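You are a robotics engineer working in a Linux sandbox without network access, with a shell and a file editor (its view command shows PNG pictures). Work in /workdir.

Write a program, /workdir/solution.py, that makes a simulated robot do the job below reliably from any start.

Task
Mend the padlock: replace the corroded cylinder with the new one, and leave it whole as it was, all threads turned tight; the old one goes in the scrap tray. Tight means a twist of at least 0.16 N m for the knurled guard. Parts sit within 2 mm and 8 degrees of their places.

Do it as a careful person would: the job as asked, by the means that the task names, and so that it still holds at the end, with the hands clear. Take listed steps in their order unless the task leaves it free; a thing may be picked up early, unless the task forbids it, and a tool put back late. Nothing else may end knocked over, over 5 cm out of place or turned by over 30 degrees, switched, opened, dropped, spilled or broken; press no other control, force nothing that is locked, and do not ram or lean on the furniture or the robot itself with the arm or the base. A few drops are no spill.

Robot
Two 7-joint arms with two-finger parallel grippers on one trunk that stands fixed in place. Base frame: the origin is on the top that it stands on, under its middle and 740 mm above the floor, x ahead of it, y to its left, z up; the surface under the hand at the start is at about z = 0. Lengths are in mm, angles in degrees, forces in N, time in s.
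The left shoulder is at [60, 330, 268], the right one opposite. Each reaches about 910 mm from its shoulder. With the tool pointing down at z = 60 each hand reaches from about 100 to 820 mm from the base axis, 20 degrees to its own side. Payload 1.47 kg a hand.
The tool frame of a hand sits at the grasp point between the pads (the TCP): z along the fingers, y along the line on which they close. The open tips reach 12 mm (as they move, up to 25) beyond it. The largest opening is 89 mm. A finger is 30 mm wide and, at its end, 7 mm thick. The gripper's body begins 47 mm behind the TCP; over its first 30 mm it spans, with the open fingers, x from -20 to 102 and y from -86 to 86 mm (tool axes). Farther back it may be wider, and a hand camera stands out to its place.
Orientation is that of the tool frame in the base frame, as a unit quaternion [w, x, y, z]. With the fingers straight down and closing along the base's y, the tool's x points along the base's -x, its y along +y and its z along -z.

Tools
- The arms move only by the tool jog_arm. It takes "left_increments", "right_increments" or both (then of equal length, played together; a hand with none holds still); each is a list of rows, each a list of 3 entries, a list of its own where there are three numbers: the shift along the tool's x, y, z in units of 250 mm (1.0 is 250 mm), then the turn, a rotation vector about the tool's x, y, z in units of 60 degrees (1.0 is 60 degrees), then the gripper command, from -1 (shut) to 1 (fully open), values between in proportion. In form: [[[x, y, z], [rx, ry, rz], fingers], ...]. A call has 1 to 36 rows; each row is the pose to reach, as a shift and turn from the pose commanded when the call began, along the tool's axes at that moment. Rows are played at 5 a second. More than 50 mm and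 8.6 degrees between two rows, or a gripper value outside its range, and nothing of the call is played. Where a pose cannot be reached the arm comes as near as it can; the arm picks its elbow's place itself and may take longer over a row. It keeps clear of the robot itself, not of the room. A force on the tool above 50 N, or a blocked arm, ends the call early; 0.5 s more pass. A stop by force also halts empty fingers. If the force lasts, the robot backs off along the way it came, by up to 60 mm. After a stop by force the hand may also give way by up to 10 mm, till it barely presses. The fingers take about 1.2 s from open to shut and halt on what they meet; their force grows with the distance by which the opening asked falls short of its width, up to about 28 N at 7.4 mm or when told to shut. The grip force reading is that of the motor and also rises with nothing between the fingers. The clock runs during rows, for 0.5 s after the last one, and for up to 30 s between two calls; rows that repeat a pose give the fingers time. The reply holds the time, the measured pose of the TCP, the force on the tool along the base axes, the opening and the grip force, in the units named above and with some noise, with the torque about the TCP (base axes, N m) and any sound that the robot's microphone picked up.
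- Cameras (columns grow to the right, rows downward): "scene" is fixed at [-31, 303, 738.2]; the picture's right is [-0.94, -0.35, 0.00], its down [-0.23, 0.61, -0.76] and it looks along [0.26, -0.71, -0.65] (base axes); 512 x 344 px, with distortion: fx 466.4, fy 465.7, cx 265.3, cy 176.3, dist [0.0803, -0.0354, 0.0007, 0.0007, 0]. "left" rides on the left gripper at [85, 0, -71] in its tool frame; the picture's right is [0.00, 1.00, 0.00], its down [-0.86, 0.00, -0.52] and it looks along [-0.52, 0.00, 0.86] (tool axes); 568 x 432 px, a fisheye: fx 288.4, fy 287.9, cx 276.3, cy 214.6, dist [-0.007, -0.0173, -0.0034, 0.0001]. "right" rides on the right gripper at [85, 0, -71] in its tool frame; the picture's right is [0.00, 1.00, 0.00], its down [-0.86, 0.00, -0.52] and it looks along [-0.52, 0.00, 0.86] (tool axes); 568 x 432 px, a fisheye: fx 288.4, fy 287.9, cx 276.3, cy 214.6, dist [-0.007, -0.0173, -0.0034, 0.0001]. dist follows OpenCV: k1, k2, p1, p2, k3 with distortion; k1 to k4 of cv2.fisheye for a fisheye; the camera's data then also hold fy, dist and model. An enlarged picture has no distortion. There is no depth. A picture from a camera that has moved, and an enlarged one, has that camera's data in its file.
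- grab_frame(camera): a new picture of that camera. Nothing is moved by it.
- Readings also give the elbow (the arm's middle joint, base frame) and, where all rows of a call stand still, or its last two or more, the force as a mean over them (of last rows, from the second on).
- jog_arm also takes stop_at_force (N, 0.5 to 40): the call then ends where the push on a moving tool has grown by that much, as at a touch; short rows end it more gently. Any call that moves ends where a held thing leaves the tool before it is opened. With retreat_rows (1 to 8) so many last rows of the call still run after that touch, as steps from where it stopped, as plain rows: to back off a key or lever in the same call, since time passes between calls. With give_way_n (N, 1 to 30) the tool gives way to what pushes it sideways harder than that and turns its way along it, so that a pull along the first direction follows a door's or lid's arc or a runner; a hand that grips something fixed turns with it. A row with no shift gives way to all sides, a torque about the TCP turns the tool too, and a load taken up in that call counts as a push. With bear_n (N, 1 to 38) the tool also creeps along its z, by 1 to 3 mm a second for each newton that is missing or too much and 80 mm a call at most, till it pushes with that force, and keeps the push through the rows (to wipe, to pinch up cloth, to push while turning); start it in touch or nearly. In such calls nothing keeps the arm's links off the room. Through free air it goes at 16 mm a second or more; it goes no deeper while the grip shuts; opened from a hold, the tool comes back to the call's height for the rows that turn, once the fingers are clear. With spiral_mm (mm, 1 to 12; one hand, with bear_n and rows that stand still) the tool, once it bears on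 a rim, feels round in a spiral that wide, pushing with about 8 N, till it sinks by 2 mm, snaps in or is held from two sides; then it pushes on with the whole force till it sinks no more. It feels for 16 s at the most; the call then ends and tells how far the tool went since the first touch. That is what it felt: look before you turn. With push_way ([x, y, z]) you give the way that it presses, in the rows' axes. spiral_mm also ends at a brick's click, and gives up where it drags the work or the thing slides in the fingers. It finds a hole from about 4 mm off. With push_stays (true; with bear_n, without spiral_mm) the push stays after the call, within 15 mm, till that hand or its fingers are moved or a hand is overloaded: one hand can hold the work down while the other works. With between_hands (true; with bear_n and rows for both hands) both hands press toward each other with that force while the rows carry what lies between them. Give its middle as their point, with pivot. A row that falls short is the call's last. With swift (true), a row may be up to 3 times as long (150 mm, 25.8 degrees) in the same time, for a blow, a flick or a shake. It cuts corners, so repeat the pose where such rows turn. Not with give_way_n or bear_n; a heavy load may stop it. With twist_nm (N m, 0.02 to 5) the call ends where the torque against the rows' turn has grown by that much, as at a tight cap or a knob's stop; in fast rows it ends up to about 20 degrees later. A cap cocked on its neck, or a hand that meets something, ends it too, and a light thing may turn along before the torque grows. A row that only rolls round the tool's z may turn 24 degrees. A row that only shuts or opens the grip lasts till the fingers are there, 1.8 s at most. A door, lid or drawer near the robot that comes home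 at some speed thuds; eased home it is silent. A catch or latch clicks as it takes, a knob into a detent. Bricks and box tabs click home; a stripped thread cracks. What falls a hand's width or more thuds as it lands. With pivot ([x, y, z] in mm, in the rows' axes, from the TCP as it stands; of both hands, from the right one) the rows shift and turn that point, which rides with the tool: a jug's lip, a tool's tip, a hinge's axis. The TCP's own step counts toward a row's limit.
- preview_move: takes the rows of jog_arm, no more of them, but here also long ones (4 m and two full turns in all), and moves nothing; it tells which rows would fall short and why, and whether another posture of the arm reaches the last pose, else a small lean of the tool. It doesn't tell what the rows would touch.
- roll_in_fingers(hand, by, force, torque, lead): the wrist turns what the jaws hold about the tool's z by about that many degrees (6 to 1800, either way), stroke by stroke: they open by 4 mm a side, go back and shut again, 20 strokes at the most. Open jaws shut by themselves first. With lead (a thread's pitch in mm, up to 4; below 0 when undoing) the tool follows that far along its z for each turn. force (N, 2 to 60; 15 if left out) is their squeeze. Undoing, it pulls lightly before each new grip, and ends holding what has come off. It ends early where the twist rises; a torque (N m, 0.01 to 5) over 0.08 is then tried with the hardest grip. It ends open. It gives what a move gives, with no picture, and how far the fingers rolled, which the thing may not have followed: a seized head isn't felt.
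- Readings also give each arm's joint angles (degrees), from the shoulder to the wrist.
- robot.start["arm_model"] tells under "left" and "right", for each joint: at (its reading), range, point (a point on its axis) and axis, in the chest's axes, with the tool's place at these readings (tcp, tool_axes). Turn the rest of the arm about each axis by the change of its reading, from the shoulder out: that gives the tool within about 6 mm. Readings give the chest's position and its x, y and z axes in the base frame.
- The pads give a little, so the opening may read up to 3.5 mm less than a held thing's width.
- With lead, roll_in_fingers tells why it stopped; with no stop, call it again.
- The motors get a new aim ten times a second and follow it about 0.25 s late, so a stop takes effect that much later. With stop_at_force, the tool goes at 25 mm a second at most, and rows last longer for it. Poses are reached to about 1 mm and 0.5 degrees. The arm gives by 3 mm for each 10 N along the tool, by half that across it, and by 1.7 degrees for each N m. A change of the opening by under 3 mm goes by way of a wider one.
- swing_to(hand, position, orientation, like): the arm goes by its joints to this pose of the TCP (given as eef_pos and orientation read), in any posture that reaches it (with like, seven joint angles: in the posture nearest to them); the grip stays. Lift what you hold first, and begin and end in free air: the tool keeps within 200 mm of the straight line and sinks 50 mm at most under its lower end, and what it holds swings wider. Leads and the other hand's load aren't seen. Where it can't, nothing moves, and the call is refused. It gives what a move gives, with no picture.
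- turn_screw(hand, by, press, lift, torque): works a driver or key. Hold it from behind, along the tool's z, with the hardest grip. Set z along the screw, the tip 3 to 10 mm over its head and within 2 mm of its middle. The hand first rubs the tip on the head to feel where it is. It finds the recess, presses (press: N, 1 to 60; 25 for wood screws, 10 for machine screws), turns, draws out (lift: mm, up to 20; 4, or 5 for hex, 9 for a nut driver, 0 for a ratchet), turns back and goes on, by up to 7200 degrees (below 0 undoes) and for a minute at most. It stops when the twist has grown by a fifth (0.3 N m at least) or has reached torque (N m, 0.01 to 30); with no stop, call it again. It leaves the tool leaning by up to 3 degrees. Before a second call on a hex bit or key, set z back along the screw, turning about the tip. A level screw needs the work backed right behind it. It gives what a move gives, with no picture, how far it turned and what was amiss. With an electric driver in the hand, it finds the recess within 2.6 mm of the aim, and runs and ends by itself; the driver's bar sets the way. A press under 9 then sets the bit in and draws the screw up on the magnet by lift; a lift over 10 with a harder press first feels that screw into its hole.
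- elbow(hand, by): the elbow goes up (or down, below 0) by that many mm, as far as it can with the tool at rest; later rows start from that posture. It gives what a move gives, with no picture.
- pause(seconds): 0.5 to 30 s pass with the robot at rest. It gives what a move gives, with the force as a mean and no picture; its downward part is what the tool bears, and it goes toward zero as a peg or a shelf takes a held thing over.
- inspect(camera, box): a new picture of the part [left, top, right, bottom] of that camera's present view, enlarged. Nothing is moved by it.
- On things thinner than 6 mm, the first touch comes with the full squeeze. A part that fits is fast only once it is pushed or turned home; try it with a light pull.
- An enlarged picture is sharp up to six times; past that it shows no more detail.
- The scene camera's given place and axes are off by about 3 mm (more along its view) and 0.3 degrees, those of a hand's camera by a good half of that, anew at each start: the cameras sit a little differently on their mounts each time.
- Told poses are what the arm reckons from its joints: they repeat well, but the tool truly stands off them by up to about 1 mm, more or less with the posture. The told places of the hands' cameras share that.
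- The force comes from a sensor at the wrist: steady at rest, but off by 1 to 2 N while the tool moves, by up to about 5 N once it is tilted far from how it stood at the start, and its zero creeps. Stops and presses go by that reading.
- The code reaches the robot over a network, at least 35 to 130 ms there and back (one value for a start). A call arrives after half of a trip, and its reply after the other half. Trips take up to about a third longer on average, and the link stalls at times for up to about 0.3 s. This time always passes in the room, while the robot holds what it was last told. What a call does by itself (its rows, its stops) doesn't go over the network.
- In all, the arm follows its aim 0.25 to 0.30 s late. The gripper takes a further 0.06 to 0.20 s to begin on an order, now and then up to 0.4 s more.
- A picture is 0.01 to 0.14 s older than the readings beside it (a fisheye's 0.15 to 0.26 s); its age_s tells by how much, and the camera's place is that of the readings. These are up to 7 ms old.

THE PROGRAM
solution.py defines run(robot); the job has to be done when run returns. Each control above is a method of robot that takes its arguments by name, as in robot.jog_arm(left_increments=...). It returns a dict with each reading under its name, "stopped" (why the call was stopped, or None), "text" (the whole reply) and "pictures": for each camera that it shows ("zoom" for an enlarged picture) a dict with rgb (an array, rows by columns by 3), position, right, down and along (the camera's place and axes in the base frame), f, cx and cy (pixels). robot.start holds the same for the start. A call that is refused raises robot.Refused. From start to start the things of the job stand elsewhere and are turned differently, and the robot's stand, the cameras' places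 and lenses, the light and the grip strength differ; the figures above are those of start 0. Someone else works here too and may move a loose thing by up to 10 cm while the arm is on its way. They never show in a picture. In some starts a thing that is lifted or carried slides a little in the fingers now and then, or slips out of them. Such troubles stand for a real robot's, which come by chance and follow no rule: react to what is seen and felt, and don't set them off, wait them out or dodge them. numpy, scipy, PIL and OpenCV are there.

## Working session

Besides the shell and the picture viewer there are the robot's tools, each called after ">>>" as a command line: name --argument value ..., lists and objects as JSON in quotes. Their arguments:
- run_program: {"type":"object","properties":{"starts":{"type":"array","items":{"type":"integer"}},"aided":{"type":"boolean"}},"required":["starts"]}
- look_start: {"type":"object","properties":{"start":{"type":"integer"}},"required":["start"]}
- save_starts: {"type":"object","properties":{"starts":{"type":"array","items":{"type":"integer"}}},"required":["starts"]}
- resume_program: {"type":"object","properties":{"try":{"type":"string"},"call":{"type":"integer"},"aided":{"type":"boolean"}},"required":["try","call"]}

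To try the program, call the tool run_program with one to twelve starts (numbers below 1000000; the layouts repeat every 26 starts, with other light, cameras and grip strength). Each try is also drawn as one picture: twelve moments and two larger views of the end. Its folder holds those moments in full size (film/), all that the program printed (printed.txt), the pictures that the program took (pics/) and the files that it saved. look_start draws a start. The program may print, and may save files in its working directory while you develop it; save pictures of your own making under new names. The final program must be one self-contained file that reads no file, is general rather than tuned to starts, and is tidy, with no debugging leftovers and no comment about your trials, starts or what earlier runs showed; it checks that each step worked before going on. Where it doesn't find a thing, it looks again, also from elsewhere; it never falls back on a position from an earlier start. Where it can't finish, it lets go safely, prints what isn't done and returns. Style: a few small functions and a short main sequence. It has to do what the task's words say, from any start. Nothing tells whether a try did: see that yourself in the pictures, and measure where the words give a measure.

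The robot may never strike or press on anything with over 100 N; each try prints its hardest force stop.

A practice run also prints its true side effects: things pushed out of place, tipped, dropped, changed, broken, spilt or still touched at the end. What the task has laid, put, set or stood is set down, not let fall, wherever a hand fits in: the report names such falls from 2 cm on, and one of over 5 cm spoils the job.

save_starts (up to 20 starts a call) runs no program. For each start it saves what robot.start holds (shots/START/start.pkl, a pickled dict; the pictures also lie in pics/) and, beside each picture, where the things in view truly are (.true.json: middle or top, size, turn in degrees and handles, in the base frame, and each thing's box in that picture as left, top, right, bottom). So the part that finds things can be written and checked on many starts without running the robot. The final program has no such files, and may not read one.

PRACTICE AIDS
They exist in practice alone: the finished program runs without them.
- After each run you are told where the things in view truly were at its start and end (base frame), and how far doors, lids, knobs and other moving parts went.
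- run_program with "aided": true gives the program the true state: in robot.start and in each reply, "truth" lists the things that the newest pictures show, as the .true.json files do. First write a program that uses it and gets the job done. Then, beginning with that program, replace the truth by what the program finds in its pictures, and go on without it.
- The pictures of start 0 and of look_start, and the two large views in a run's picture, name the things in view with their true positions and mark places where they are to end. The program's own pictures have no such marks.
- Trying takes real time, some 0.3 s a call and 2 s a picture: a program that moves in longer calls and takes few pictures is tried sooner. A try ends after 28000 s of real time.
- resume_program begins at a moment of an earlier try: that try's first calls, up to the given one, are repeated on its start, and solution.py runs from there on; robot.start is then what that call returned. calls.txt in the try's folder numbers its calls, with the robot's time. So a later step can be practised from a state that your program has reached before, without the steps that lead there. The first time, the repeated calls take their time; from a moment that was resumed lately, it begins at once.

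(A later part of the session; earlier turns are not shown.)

>>> run_program --starts '[104,105,107,109,111,114,116,118,120,121,122,126]'

```text
start 104: the program ran to its end; ended at 844 s after 567 calls; force stops 0; side effects: none; picture: runs/031_start104/film.png
truly, at the start (base frame, mm): new cylinder middle [110.0, -165.0, 17.0], turned -114.0 degrees; knurled guard middle [198.0, -260.0, 112.0], turned -90.0 degrees; weather cover middle [198.0, -260.0, 109.0], turned -90.0 degrees; corroded cylinder middle [198.0, -260.0, 103.0], turned -90.0 degrees; scrap top [285.0, -407.0, 4.0], turned -94.0 degrees; leaflet middle [467.0, -247.0, 133.0], turned -88.0 degrees; scrap tray middle [285.0, -407.0, 15.0], turned -94.0 degrees; padlock body middle [198.0, -260.0, 58.0], turned -90.0 degrees; knurled nut middle [253.0, 105.0, 5.0], turned -90.0 degrees; leaflet middle [447.0, 300.0, 133.0], turned -90.0 degrees
truly, at the end (base frame, mm): new cylinder middle [198.0, -260.0, 103.0], turned -92.0 degrees; knurled guard middle [198.0, -260.0, 112.0], turned -115.0 degrees; weather cover middle [198.0, -260.0, 109.0], turned -91.0 degrees; corroded cylinder middle [287.0, -408.0, 21.0], turned -108.0 degrees; scrap top [285.0, -407.0, 4.0], turned -94.0 degrees; padlock body middle [198.0, -260.0, 58.0], turned -91.0 degrees; leaflet middle [467.0, -247.0, 133.0], turned -88.0 degrees; scrap tray middle [285.0, -407.0, 15.0], turned -94.0 degrees; leaflet middle [447.0, 300.0, 133.0], turned -90.0 degrees; dial lock body middle [248.0, 477.0, 58.0], turned -90.0 degrees; steel collar middle [248.0, 185.0, 4.0], turned -90.0 degrees
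The padlock is mended.

start 105: the program ran to its end; ended at 879 s after 611 calls; force stops 0; side effects: none; picture: runs/031_start105/film.png
truly, at the start (base frame, mm): new cylinder middle [282.0, -289.0, 17.0], turned 122.0 degrees; weather cover middle [198.0, -360.0, 109.0], turned -90.0 degrees; scrap top [147.0, -499.0, 4.0], turned -130.0 degrees; leaflet middle [420.0, -251.0, 133.0], turned -94.0 degrees; leaflet middle [447.0, 200.0, 133.0], turned -90.0 degrees; knurled nut middle [253.0, 5.0, 5.0], turned -90.0 degrees; steel collar middle [248.0, 85.0, 4.0], turned -90.0 degrees; scrap tray middle [147.0, -499.0, 15.0], turned -130.0 degrees; number dial middle [158.0, 20.0, 4.0], turned 10.0 degrees; padlock body middle [198.0, -360.0, 58.0], turned -90.0 degrees
truly, at the end (base frame, mm): new cylinder middle [198.0, -361.0, 103.0], turned -91.0 degrees; knurled guard middle [198.0, -360.0, 112.0], turned -78.0 degrees; weather cover middle [198.0, -360.0, 109.0], turned -90.0 degrees; corroded cylinder middle [148.0, -499.0, 21.0], turned -153.0 degrees; scrap top [147.0, -499.0, 4.0], turned -130.0 degrees; padlock body middle [198.0, -360.0, 58.0], turned -90.0 degrees; leaflet middle [420.0, -251.0, 133.0], turned -94.0 degrees; leaflet middle [447.0, 200.0, 133.0], turned -90.0 degrees; scrap tray middle [147.0, -499.0, 15.0], turned -130.0 degrees; dial lock body middle [248.0, 377.0, 58.0], turned -90.0 degrees
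Trouble: the weather cover is not where it was expected.
The padlock is mended.

start 107: the program ran to its end; ended at 732 s after 486 calls; force stops 0; side effects: none; picture: runs/031_start107/film.png
truly, at the start (base frame, mm): new cylinder middle [268.0, -243.0, 17.0], turned 19.0 degrees; knurled guard middle [198.0, -360.0, 112.0], turned -90.0 degrees; weather cover middle [198.0, -360.0, 109.0], turned -90.0 degrees; corroded cylinder middle [198.0, -360.0, 103.0], turned -90.0 degrees; scrap top [184.0, -529.0, 4.0], turned -100.0 degrees; knurled nut middle [253.0, 5.0, 5.0], turned -90.0 degrees; scrap tray middle [184.0, -529.0, 15.0], turned -100.0 degrees; leaflet middle [447.0, 200.0, 133.0], turned -90.0 degrees; steel collar middle [248.0, 85.0, 4.0], turned -90.0 degrees; number dial middle [158.0, 20.0, 4.0], turned 10.0 degrees; number dial middle [158.0, 95.0, 4.0], turned 175.0 degrees
truly, at the end (base frame, mm): new cylinder middle [198.0, -360.0, 103.0], turned -90.0 degrees; knurled guard middle [198.0, -360.0, 112.0], turned -89.0 degrees; weather cover middle [198.0, -360.0, 109.0], turned -91.0 degrees; corroded cylinder middle [184.0, -529.0, 21.0], turned -103.0 degrees; scrap top [184.0, -529.0, 4.0], turned -100.0 degrees; padlock body middle [198.0, -360.0, 58.0], turned -91.0 degrees; leaflet middle [471.0, -355.0, 133.0], turned -93.0 degrees; leaflet middle [447.0, 200.0, 133.0], turned -90.0 degrees; scrap tray middle [184.0, -529.0, 15.0], turned -100.0 degrees; dial lock body middle [248.0, 377.0, 58.0], turned -90.0 degrees
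The padlock is mended.

start 109: the program ran to its end; ended at 721 s after 495 calls; force stops 0; side effects: none; picture: runs/031_start109/film.png
truly, at the start (base frame, mm): new cylinder middle [181.0, -126.0, 17.0], turned 67.0 degrees; knurled guard middle [198.0, -360.0, 112.0], turned -90.0 degrees; weather cover middle [198.0, -360.0, 109.0], turned -90.0 degrees; corroded cylinder middle [198.0, -360.0, 103.0], turned -90.0 degrees; scrap top [246.0, -528.0, 4.0], turned -89.0 degrees; knurled nut middle [253.0, 5.0, 5.0], turned -90.0 degrees; leaflet middle [447.0, 200.0, 133.0], turned -90.0 degrees; steel collar middle [248.0, 85.0, 4.0], turned -90.0 degrees; scrap tray middle [246.0, -528.0, 15.0], turned -89.0 degrees; number dial middle [158.0, 20.0, 4.0], turned 10.0 degrees; leaflet middle [427.0, -403.0, 133.0], turned -94.0 degrees; number dial middle [158.0, 95.0, 4.0], turned 175.0 degrees; padlock body middle [198.0, -360.0, 58.0], turned -90.0 degrees
truly, at the end (base frame, mm): new cylinder middle [198.0, -360.0, 103.0], turned -91.0 degrees; knurled guard middle [198.0, -360.0, 112.0], turned -3.0 degrees; weather cover middle [198.0, -360.0, 109.0], turned -90.0 degrees; corroded cylinder middle [246.0, -527.0, 21.0], turned -91.0 degrees; scrap top [246.0, -528.0, 4.0], turned -89.0 degrees; padlock body middle [198.0, -360.0, 58.0], turned -91.0 degrees; leaflet middle [427.0, -403.0, 133.0], turned -94.0 degrees; leaflet middle [447.0, 200.0, 133.0], turned -90.0 degrees; scrap tray middle [246.0, -528.0, 15.0], turned -89.0 degrees; dial lock body middle [248.0, 377.0, 58.0], turned -90.0 degrees
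The padlock is mended.

start 111: the program ran to its end; ended at 800 s after 538 calls; force stops 0; side effects: none; picture: runs/031_start111/film.png
truly, at the start (base frame, mm): new cylinder middle [161.0, -261.0, 17.0], turned -104.0 degrees; weather cover middle [198.0, -360.0, 109.0], turned -90.0 degrees; scrap top [242.0, -552.0, 4.0], turned -96.0 degrees; leaflet middle [447.0, 200.0, 133.0], turned -90.0 degrees; leaflet middle [421.0, -262.0, 133.0], turned -85.0 degrees; knurled nut middle [253.0, 5.0, 5.0], turned -90.0 degrees; steel collar middle [248.0, 85.0, 4.0], turned -90.0 degrees
truly, at the end (base frame, mm): new cylinder middle [198.0, -360.0, 103.0], turned -91.0 degrees; knurled guard middle [198.0, -360.0, 112.0], turned -86.0 degrees; weather cover middle [198.0, -360.0, 109.0], turned -90.0 degrees; corroded cylinder middle [242.0, -553.0, 21.0], turned -95.0 degrees; scrap top [242.0, -552.0, 4.0], turned -96.0 degrees; padlock body middle [198.0, -360.0, 58.0], turned -91.0 degrees; leaflet middle [421.0, -262.0, 133.0], turned -85.0 degrees; leaflet middle [447.0, 200.0, 133.0], turned -90.0 degrees; scrap tray middle [242.0, -552.0, 15.0], turned -96.0 degrees; dial lock body middle [248.0, 377.0, 58.0], turned -90.0 degrees
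The padlock is mended.

start 114: the program ran to its end; ended at 783 s after 541 calls; force stops 0; side effects: none; picture: runs/031_start114/film.png
truly, at the start (base frame, mm): new cylinder middle [86.0, -199.0, 17.0], turned 83.0 degrees; knurled guard middle [198.0, -260.0, 112.0], turned -90.0 degrees; weather cover middle [198.0, -260.0, 109.0], turned -90.0 degrees; corroded cylinder middle [198.0, -260.0, 103.0], turned -90.0 degrees; scrap top [217.0, -464.0, 4.0], turned -102.0 degrees; leaflet middle [430.0, -167.0, 133.0], turned -82.0 degrees; padlock body middle [198.0, -260.0, 58.0], turned -90.0 degrees; scrap tray middle [217.0, -464.0, 15.0], turned -102.0 degrees; knurled nut middle [253.0, 105.0, 5.0], turned -90.0 degrees
truly, at the end (base frame, mm): new cylinder middle [198.0, -261.0, 103.0], turned -90.0 degrees; knurled guard middle [198.0, -260.0, 112.0], turned -98.0 degrees; weather cover middle [198.0, -260.0, 109.0], turned -91.0 degrees; corroded cylinder middle [218.0, -464.0, 21.0], turned -85.0 degrees; scrap top [217.0, -464.0, 4.0], turned -102.0 degrees; padlock body middle [198.0, -260.0, 58.0], turned -91.0 degrees; leaflet middle [430.0, -167.0, 133.0], turned -82.0 degrees; scrap tray middle [217.0, -464.0, 15.0], turned -102.0 degrees; leaflet middle [447.0, 300.0, 133.0], turned -90.0 degrees; dial lock body middle [248.0, 477.0, 58.0], turned -90.0 degrees; steel collar middle [248.0, 185.0, 4.0], turned -90.0 degrees
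Trouble: the new cylinder has tipped in the fingers.
The padlock is mended.

start 116: the program ran to its end; ended at 740 s after 492 calls; force stops 0; side effects: none; picture: runs/031_start116/film.png
truly, at the start (base frame, mm): new cylinder middle [295.0, -245.0, 17.0], turned -149.0 degrees; weather cover middle [198.0, -360.0, 109.0], turned -90.0 degrees; corroded cylinder middle [198.0, -360.0, 103.0], turned -90.0 degrees; scrap top [211.0, -535.0, 4.0], turned -126.0 degrees; leaflet middle [447.0, 200.0, 133.0], turned -90.0 degrees; leaflet middle [447.0, -305.0, 133.0], turned -98.0 degrees; knurled nut middle [253.0, 5.0, 5.0], turned -90.0 degrees; steel collar middle [248.0, 85.0, 4.0], turned -90.0 degrees; scrap tray middle [211.0, -535.0, 15.0], turned -126.0 degrees
truly, at the end (base frame, mm): new cylinder middle [198.0, -360.0, 103.0], turned -91.0 degrees; knurled guard middle [198.0, -360.0, 112.0], turned -87.0 degrees; weather cover middle [198.0, -360.0, 109.0], turned -91.0 degrees; corroded cylinder middle [212.0, -537.0, 21.0], turned -143.0 degrees; scrap top [211.0, -536.0, 4.0], turned -126.0 degrees; padlock body middle [198.0, -360.0, 58.0], turned -91.0 degrees; leaflet middle [447.0, -305.0, 133.0], turned -98.0 degrees; leaflet middle [447.0, 200.0, 133.0], turned -90.0 degrees; scrap tray middle [211.0, -536.0, 15.0], turned -126.0 degrees; dial lock body middle [248.0, 377.0, 58.0], turned -90.0 degrees
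The padlock is mended.

start 118: the program ran to its end; ended at 1066 s after 745 calls; force stops 0; side effects: none; picture: runs/031_start118/film.png
truly, at the start (base frame, mm): new cylinder middle [131.0, -181.0, 17.0], turned -105.0 degrees; knurled guard middle [198.0, -410.0, 112.0], turned -90.0 degrees; weather cover middle [198.0, -410.0, 109.0], turned -90.0 degrees; corroded cylinder middle [198.0, -410.0, 103.0], turned -90.0 degrees; scrap top [111.0, -573.0, 4.0], turned -101.0 degrees; leaflet middle [447.0, 150.0, 133.0], turned -90.0 degrees; scrap tray middle [111.0, -573.0, 15.0], turned -101.0 degrees; knurled nut middle [253.0, -45.0, 5.0], turned -90.0 degrees; steel collar middle [248.0, 35.0, 4.0], turned -90.0 degrees; number dial middle [158.0, -30.0, 4.0], turned 10.0 degrees; number dial middle [158.0, 45.0, 4.0], turned 175.0 degrees
truly, at the end (base frame, mm): new cylinder middle [198.0, -410.0, 103.0], turned -90.0 degrees; knurled guard middle [198.0, -410.0, 112.0], turned -8.0 degrees; weather cover middle [198.0, -410.0, 109.0], turned -90.0 degrees; corroded cylinder middle [111.0, -574.0, 21.0], turned -123.0 degrees; scrap top [111.0, -573.0, 4.0], turned -101.0 degrees; padlock body middle [198.0, -410.0, 58.0], turned -91.0 degrees; leaflet middle [429.0, -412.0, 133.0], turned -96.0 degrees; leaflet middle [447.0, 150.0, 133.0], turned -90.0 degrees; dial lock body middle [248.0, 327.0, 58.0], turned -90.0 degrees; scrap tray middle [111.0, -573.0, 15.0], turned -101.0 degrees; knurled nut middle [253.0, -45.0, 5.0], turned -90.0 degrees
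Trouble: the knurled guard slipped out of the fingers.
Trouble: the new cylinder slipped out of the fingers.
Trouble: the knurled guard is not where it was expected.
The padlock is mended.

start 120: the program ran to its end; ended at 744 s after 495 calls; force stops 0; side effects: none; picture: runs/031_start120/film.png
truly, at the start (base frame, mm): new cylinder middle [289.0, -358.0, 17.0], turned -104.0 degrees; knurled guard middle [198.0, -360.0, 112.0], turned -90.0 degrees; weather cover middle [198.0, -360.0, 109.0], turned -90.0 degrees; corroded cylinder middle [198.0, -360.0, 103.0], turned -90.0 degrees; scrap top [105.0, -480.0, 4.0], turned -113.0 degrees; leaflet middle [447.0, 200.0, 133.0], turned -90.0 degrees; knurled nut middle [253.0, 5.0, 5.0], turned -90.0 degrees; leaflet middle [459.0, -302.0, 133.0], turned -99.0 degrees; steel collar middle [248.0, 85.0, 4.0], turned -90.0 degrees; number dial middle [158.0, 20.0, 4.0], turned 10.0 degrees; scrap tray middle [105.0, -480.0, 15.0], turned -113.0 degrees; number dial middle [158.0, 95.0, 4.0], turned 175.0 degrees; number dial middle [83.0, 10.0, 4.0], turned 80.0 degrees
truly, at the end (base frame, mm): new cylinder middle [198.0, -360.0, 103.0], turned -91.0 degrees; knurled guard middle [198.0, -360.0, 112.0], turned -138.0 degrees; weather cover middle [198.0, -360.0, 109.0], turned -91.0 degrees; corroded cylinder middle [94.0, -477.0, 21.0], turned -119.0 degrees; scrap top [106.0, -480.0, 4.0], turned -113.0 degrees; padlock body middle [198.0, -360.0, 58.0], turned -91.0 degrees; leaflet middle [459.0, -302.0, 133.0], turned -99.0 degrees; leaflet middle [447.0, 200.0, 133.0], turned -90.0 degrees; scrap tray middle [106.0, -480.0, 15.0], turned -113.0 degrees; dial lock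 body middle [248.0, 377.0, 58.0], turned -90.0 degrees
The padlock is mended.

start 121: the program ran to its end; ended at 810 s after 550 calls; force stops 0; side effects: none; picture: runs/031_start121/film.png
truly, at the start (base frame, mm): new cylinder middle [225.0, -284.0, 17.0], turned 136.0 degrees; knurled guard middle [198.0, -360.0, 112.0], turned -90.0 degrees; weather cover middle [198.0, -360.0, 109.0], turned -90.0 degrees; corroded cylinder middle [198.0, -360.0, 103.0], turned -90.0 degrees; scrap top [126.0, -489.0, 4.0], turned -115.0 degrees; leaflet middle [415.0, -277.0, 133.0], turned -85.0 degrees; knurled nut middle [253.0, 5.0, 5.0], turned -90.0 degrees; leaflet middle [447.0, 200.0, 133.0], turned -90.0 degrees; steel collar middle [248.0, 85.0, 4.0], turned -90.0 degrees; number dial middle [158.0, 20.0, 4.0], turned 10.0 degrees; number dial middle [158.0, 95.0, 4.0], turned 175.0 degrees; padlock body middle [198.0, -360.0, 58.0], turned -90.0 degrees
truly, at the end (base frame, mm): new cylinder middle [198.0, -360.0, 103.0], turned -91.0 degrees; knurled guard middle [198.0, -360.0, 112.0], turned -85.0 degrees; weather cover middle [198.0, -360.0, 109.0], turned -91.0 degrees; corroded cylinder middle [117.0, -486.0, 21.0], turned -112.0 degrees; scrap top [126.0, -489.0, 4.0], turned -115.0 degrees; padlock body middle [198.0, -360.0, 58.0], turned -91.0 degrees; leaflet middle [415.0, -277.0, 133.0], turned -85.0 degrees; leaflet middle [447.0, 200.0, 133.0], turned -90.0 degrees; scrap tray middle [126.0, -489.0, 15.0], turned -115.0 degrees; dial lock body middle [248.0, 377.0, 58.0], turned -90.0 degrees
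The padlock is mended.

start 122: the program ran to its end; ended at 759 s after 496 calls; force stops 0; side effects: none; picture: runs/031_start122/film.png
truly, at the start (base frame, mm): new cylinder middle [237.0, -248.0, 17.0], turned -129.0 degrees; knurled guard middle [198.0, -360.0, 112.0], turned -90.0 degrees; weather cover middle [198.0, -360.0, 109.0], turned -90.0 degrees; corroded cylinder middle [198.0, -360.0, 103.0], turned -90.0 degrees; scrap top [80.0, -490.0, 4.0], turned -65.0 degrees; leaflet middle [425.0, -266.0, 133.0], turned -99.0 degrees; leaflet middle [447.0, 200.0, 133.0], turned -90.0 degrees; knurled nut middle [253.0, 5.0, 5.0], turned -90.0 degrees; steel collar middle [248.0, 85.0, 4.0], turned -90.0 degrees; number dial middle [158.0, 20.0, 4.0], turned 10.0 degrees; number dial middle [158.0, 95.0, 4.0], turned 175.0 degrees; scrap tray middle [80.0, -490.0, 15.0], turned -65.0 degrees; number dial middle [83.0, 10.0, 4.0], turned 80.0 degrees; padlock body middle [198.0, -360.0, 58.0], turned -90.0 degrees
truly, at the end (base frame, mm): new cylinder middle [198.0, -360.0, 103.0], turned -90.0 degrees; knurled guard middle [198.0, -360.0, 112.0], turned -81.0 degrees; weather cover middle [198.0, -360.0, 109.0], turned -90.0 degrees; corroded cylinder middle [79.0, -492.0, 21.0], turned -169.0 degrees; scrap top [80.0, -490.0, 4.0], turned -65.0 degrees; padlock body middle [198.0, -360.0, 58.0], turned -91.0 degrees; leaflet middle [425.0, -266.0, 133.0], turned -99.0 degrees; leaflet middle [447.0, 200.0, 133.0], turned -90.0 degrees; dial lock body middle [248.0, 377.0, 58.0], turned -90.0 degrees; scrap tray middle [80.0, -490.0, 15.0], turned -65.0 degrees
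The padlock is mended.

start 126: the program ran to its end; ended at 774 s after 504 calls; force stops 0; side effects: none; picture: runs/031_start126/film.png
truly, at the start (base frame, mm): new cylinder middle [312.0, -322.0, 17.0], turned 61.0 degrees; knurled guard middle [198.0, -360.0, 112.0], turned -90.0 degrees; weather cover middle [198.0, -360.0, 109.0], turned -90.0 degrees; corroded cylinder middle [198.0, -360.0, 103.0], turned -90.0 degrees; scrap top [112.0, -477.0, 4.0], turned -122.0 degrees; knurled nut middle [253.0, 5.0, 5.0], turned -90.0 degrees; leaflet middle [447.0, 200.0, 133.0], turned -90.0 degrees; steel collar middle [248.0, 85.0, 4.0], turned -90.0 degrees; number dial middle [158.0, 20.0, 4.0], turned 10.0 degrees; scrap tray middle [112.0, -477.0, 15.0], turned -122.0 degrees; number dial middle [158.0, 95.0, 4.0], turned 175.0 degrees
truly, at the end (base frame, mm): new cylinder middle [198.0, -360.0, 103.0], turned -89.0 degrees; knurled guard middle [198.0, -360.0, 112.0], turned -90.0 degrees; weather cover middle [198.0, -360.0, 109.0], turned -91.0 degrees; corroded cylinder middle [103.0, -473.0, 21.0], turned -116.0 degrees; scrap top [112.0, -477.0, 4.0], turned -122.0 degrees; padlock body middle [198.0, -360.0, 58.0], turned -91.0 degrees; leaflet middle [478.0, -381.0, 133.0], turned -82.0 degrees; leaflet middle [447.0, 200.0, 133.0], turned -90.0 degrees; scrap tray middle [112.0, -477.0, 15.0], turned -122.0 degrees; dial lock body middle [248.0, 377.0, 58.0], turned -90.0 degrees
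The padlock is mended.
```

```bash
cd /workdir && md5sum solution.py runs/031_start*/solution.py | cut -d' ' -f1 | sort | uniq -c && for v in v19 v25; do cat dev/$v/[0-9]*.py | grep -v '# DEV$' | sed -n '/^def tighten/,/return np.mean/p' | md5sum; done; ls runs/031_start118/film; python3 - <<'E'
from PIL import Image
import glob
fs=sorted(glob.glob('/workdir/runs/031_start*/film.png'))
M=Image.new('RGB',(4*400,3*260))
for i,f in enumerate(fs):
    im=Image.open(f); w,h=im.size
    M.paste(im.crop((w//2+40,h-400,w-40,h-36)).resize((400,260)),((i%4)*400,(i//4)*260))
M.save('/workdir/dev/ends.png'); print(len(fs))
E
```

```text
     13 8b55d2fe59998fad66acc5d51fb00cd9
b580e32c6681620a8e57125fbb39be87  -
b580e32c6681620a8e57125fbb39be87  -
00_0s.png
01_33s.png
02_71s.png
03_131s.png
04_184s.png
05_261s.png
06_364s.png
07_501s.png
08_663s.png
09_817s.png
10_959s.png
11_1066s.png
12
```

View /workdir/runs/031_start118/film.png

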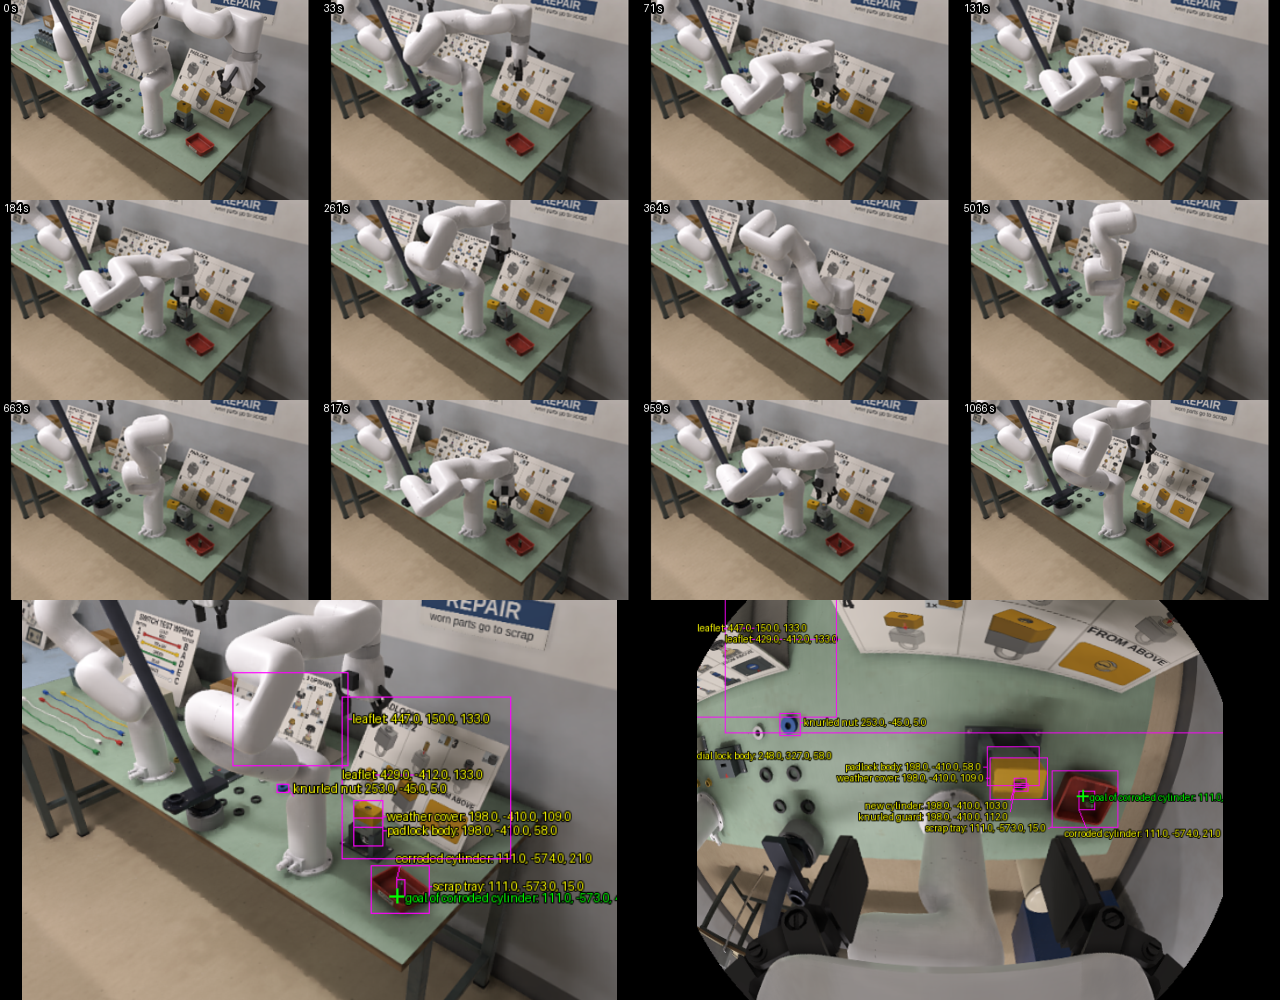

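View /workdir/dev/ends.png

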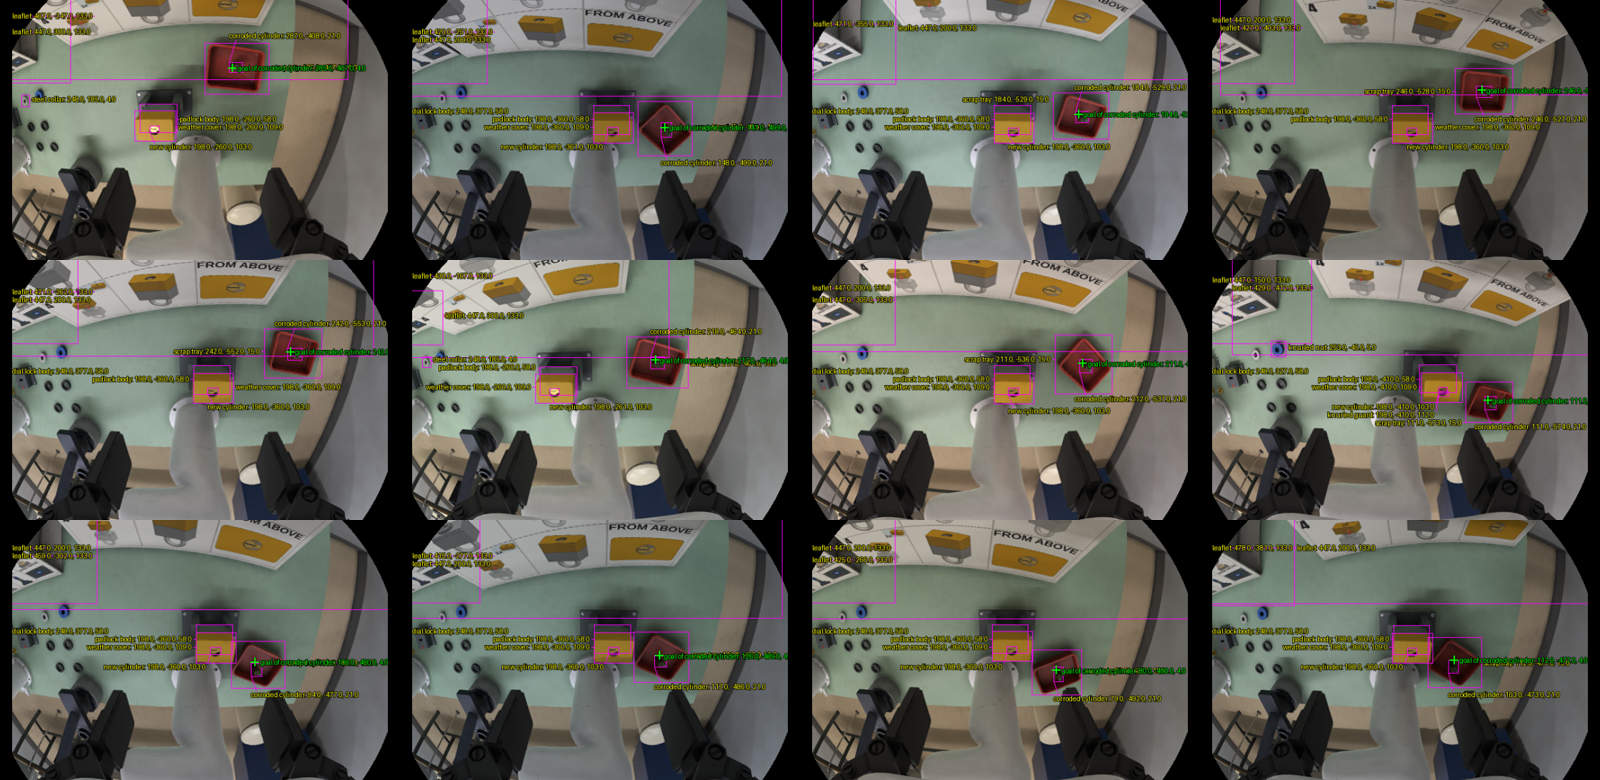

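```bash
cd /workdir && md5sum solution.py dev/v25/final.py && grep -c "DEV" solution.py; cat runs/031_start*/printed.txt | sort | uniq -c
```

```text
8b55d2fe59998fad66acc5d51fb00cd9  solution.py
8b55d2fe59998fad66acc5d51fb00cd9  dev/v25/final.py
0
     12 The padlock is mended.
      1 Trouble: the knurled guard is not where it was expected.
      1 Trouble: the knurled guard slipped out of the fingers.
      1 Trouble: the new cylinder has tipped in the fingers.
      1 Trouble: the new cylinder slipped out of the fingers.
      1 Trouble: the weather cover is not where it was expected.
```

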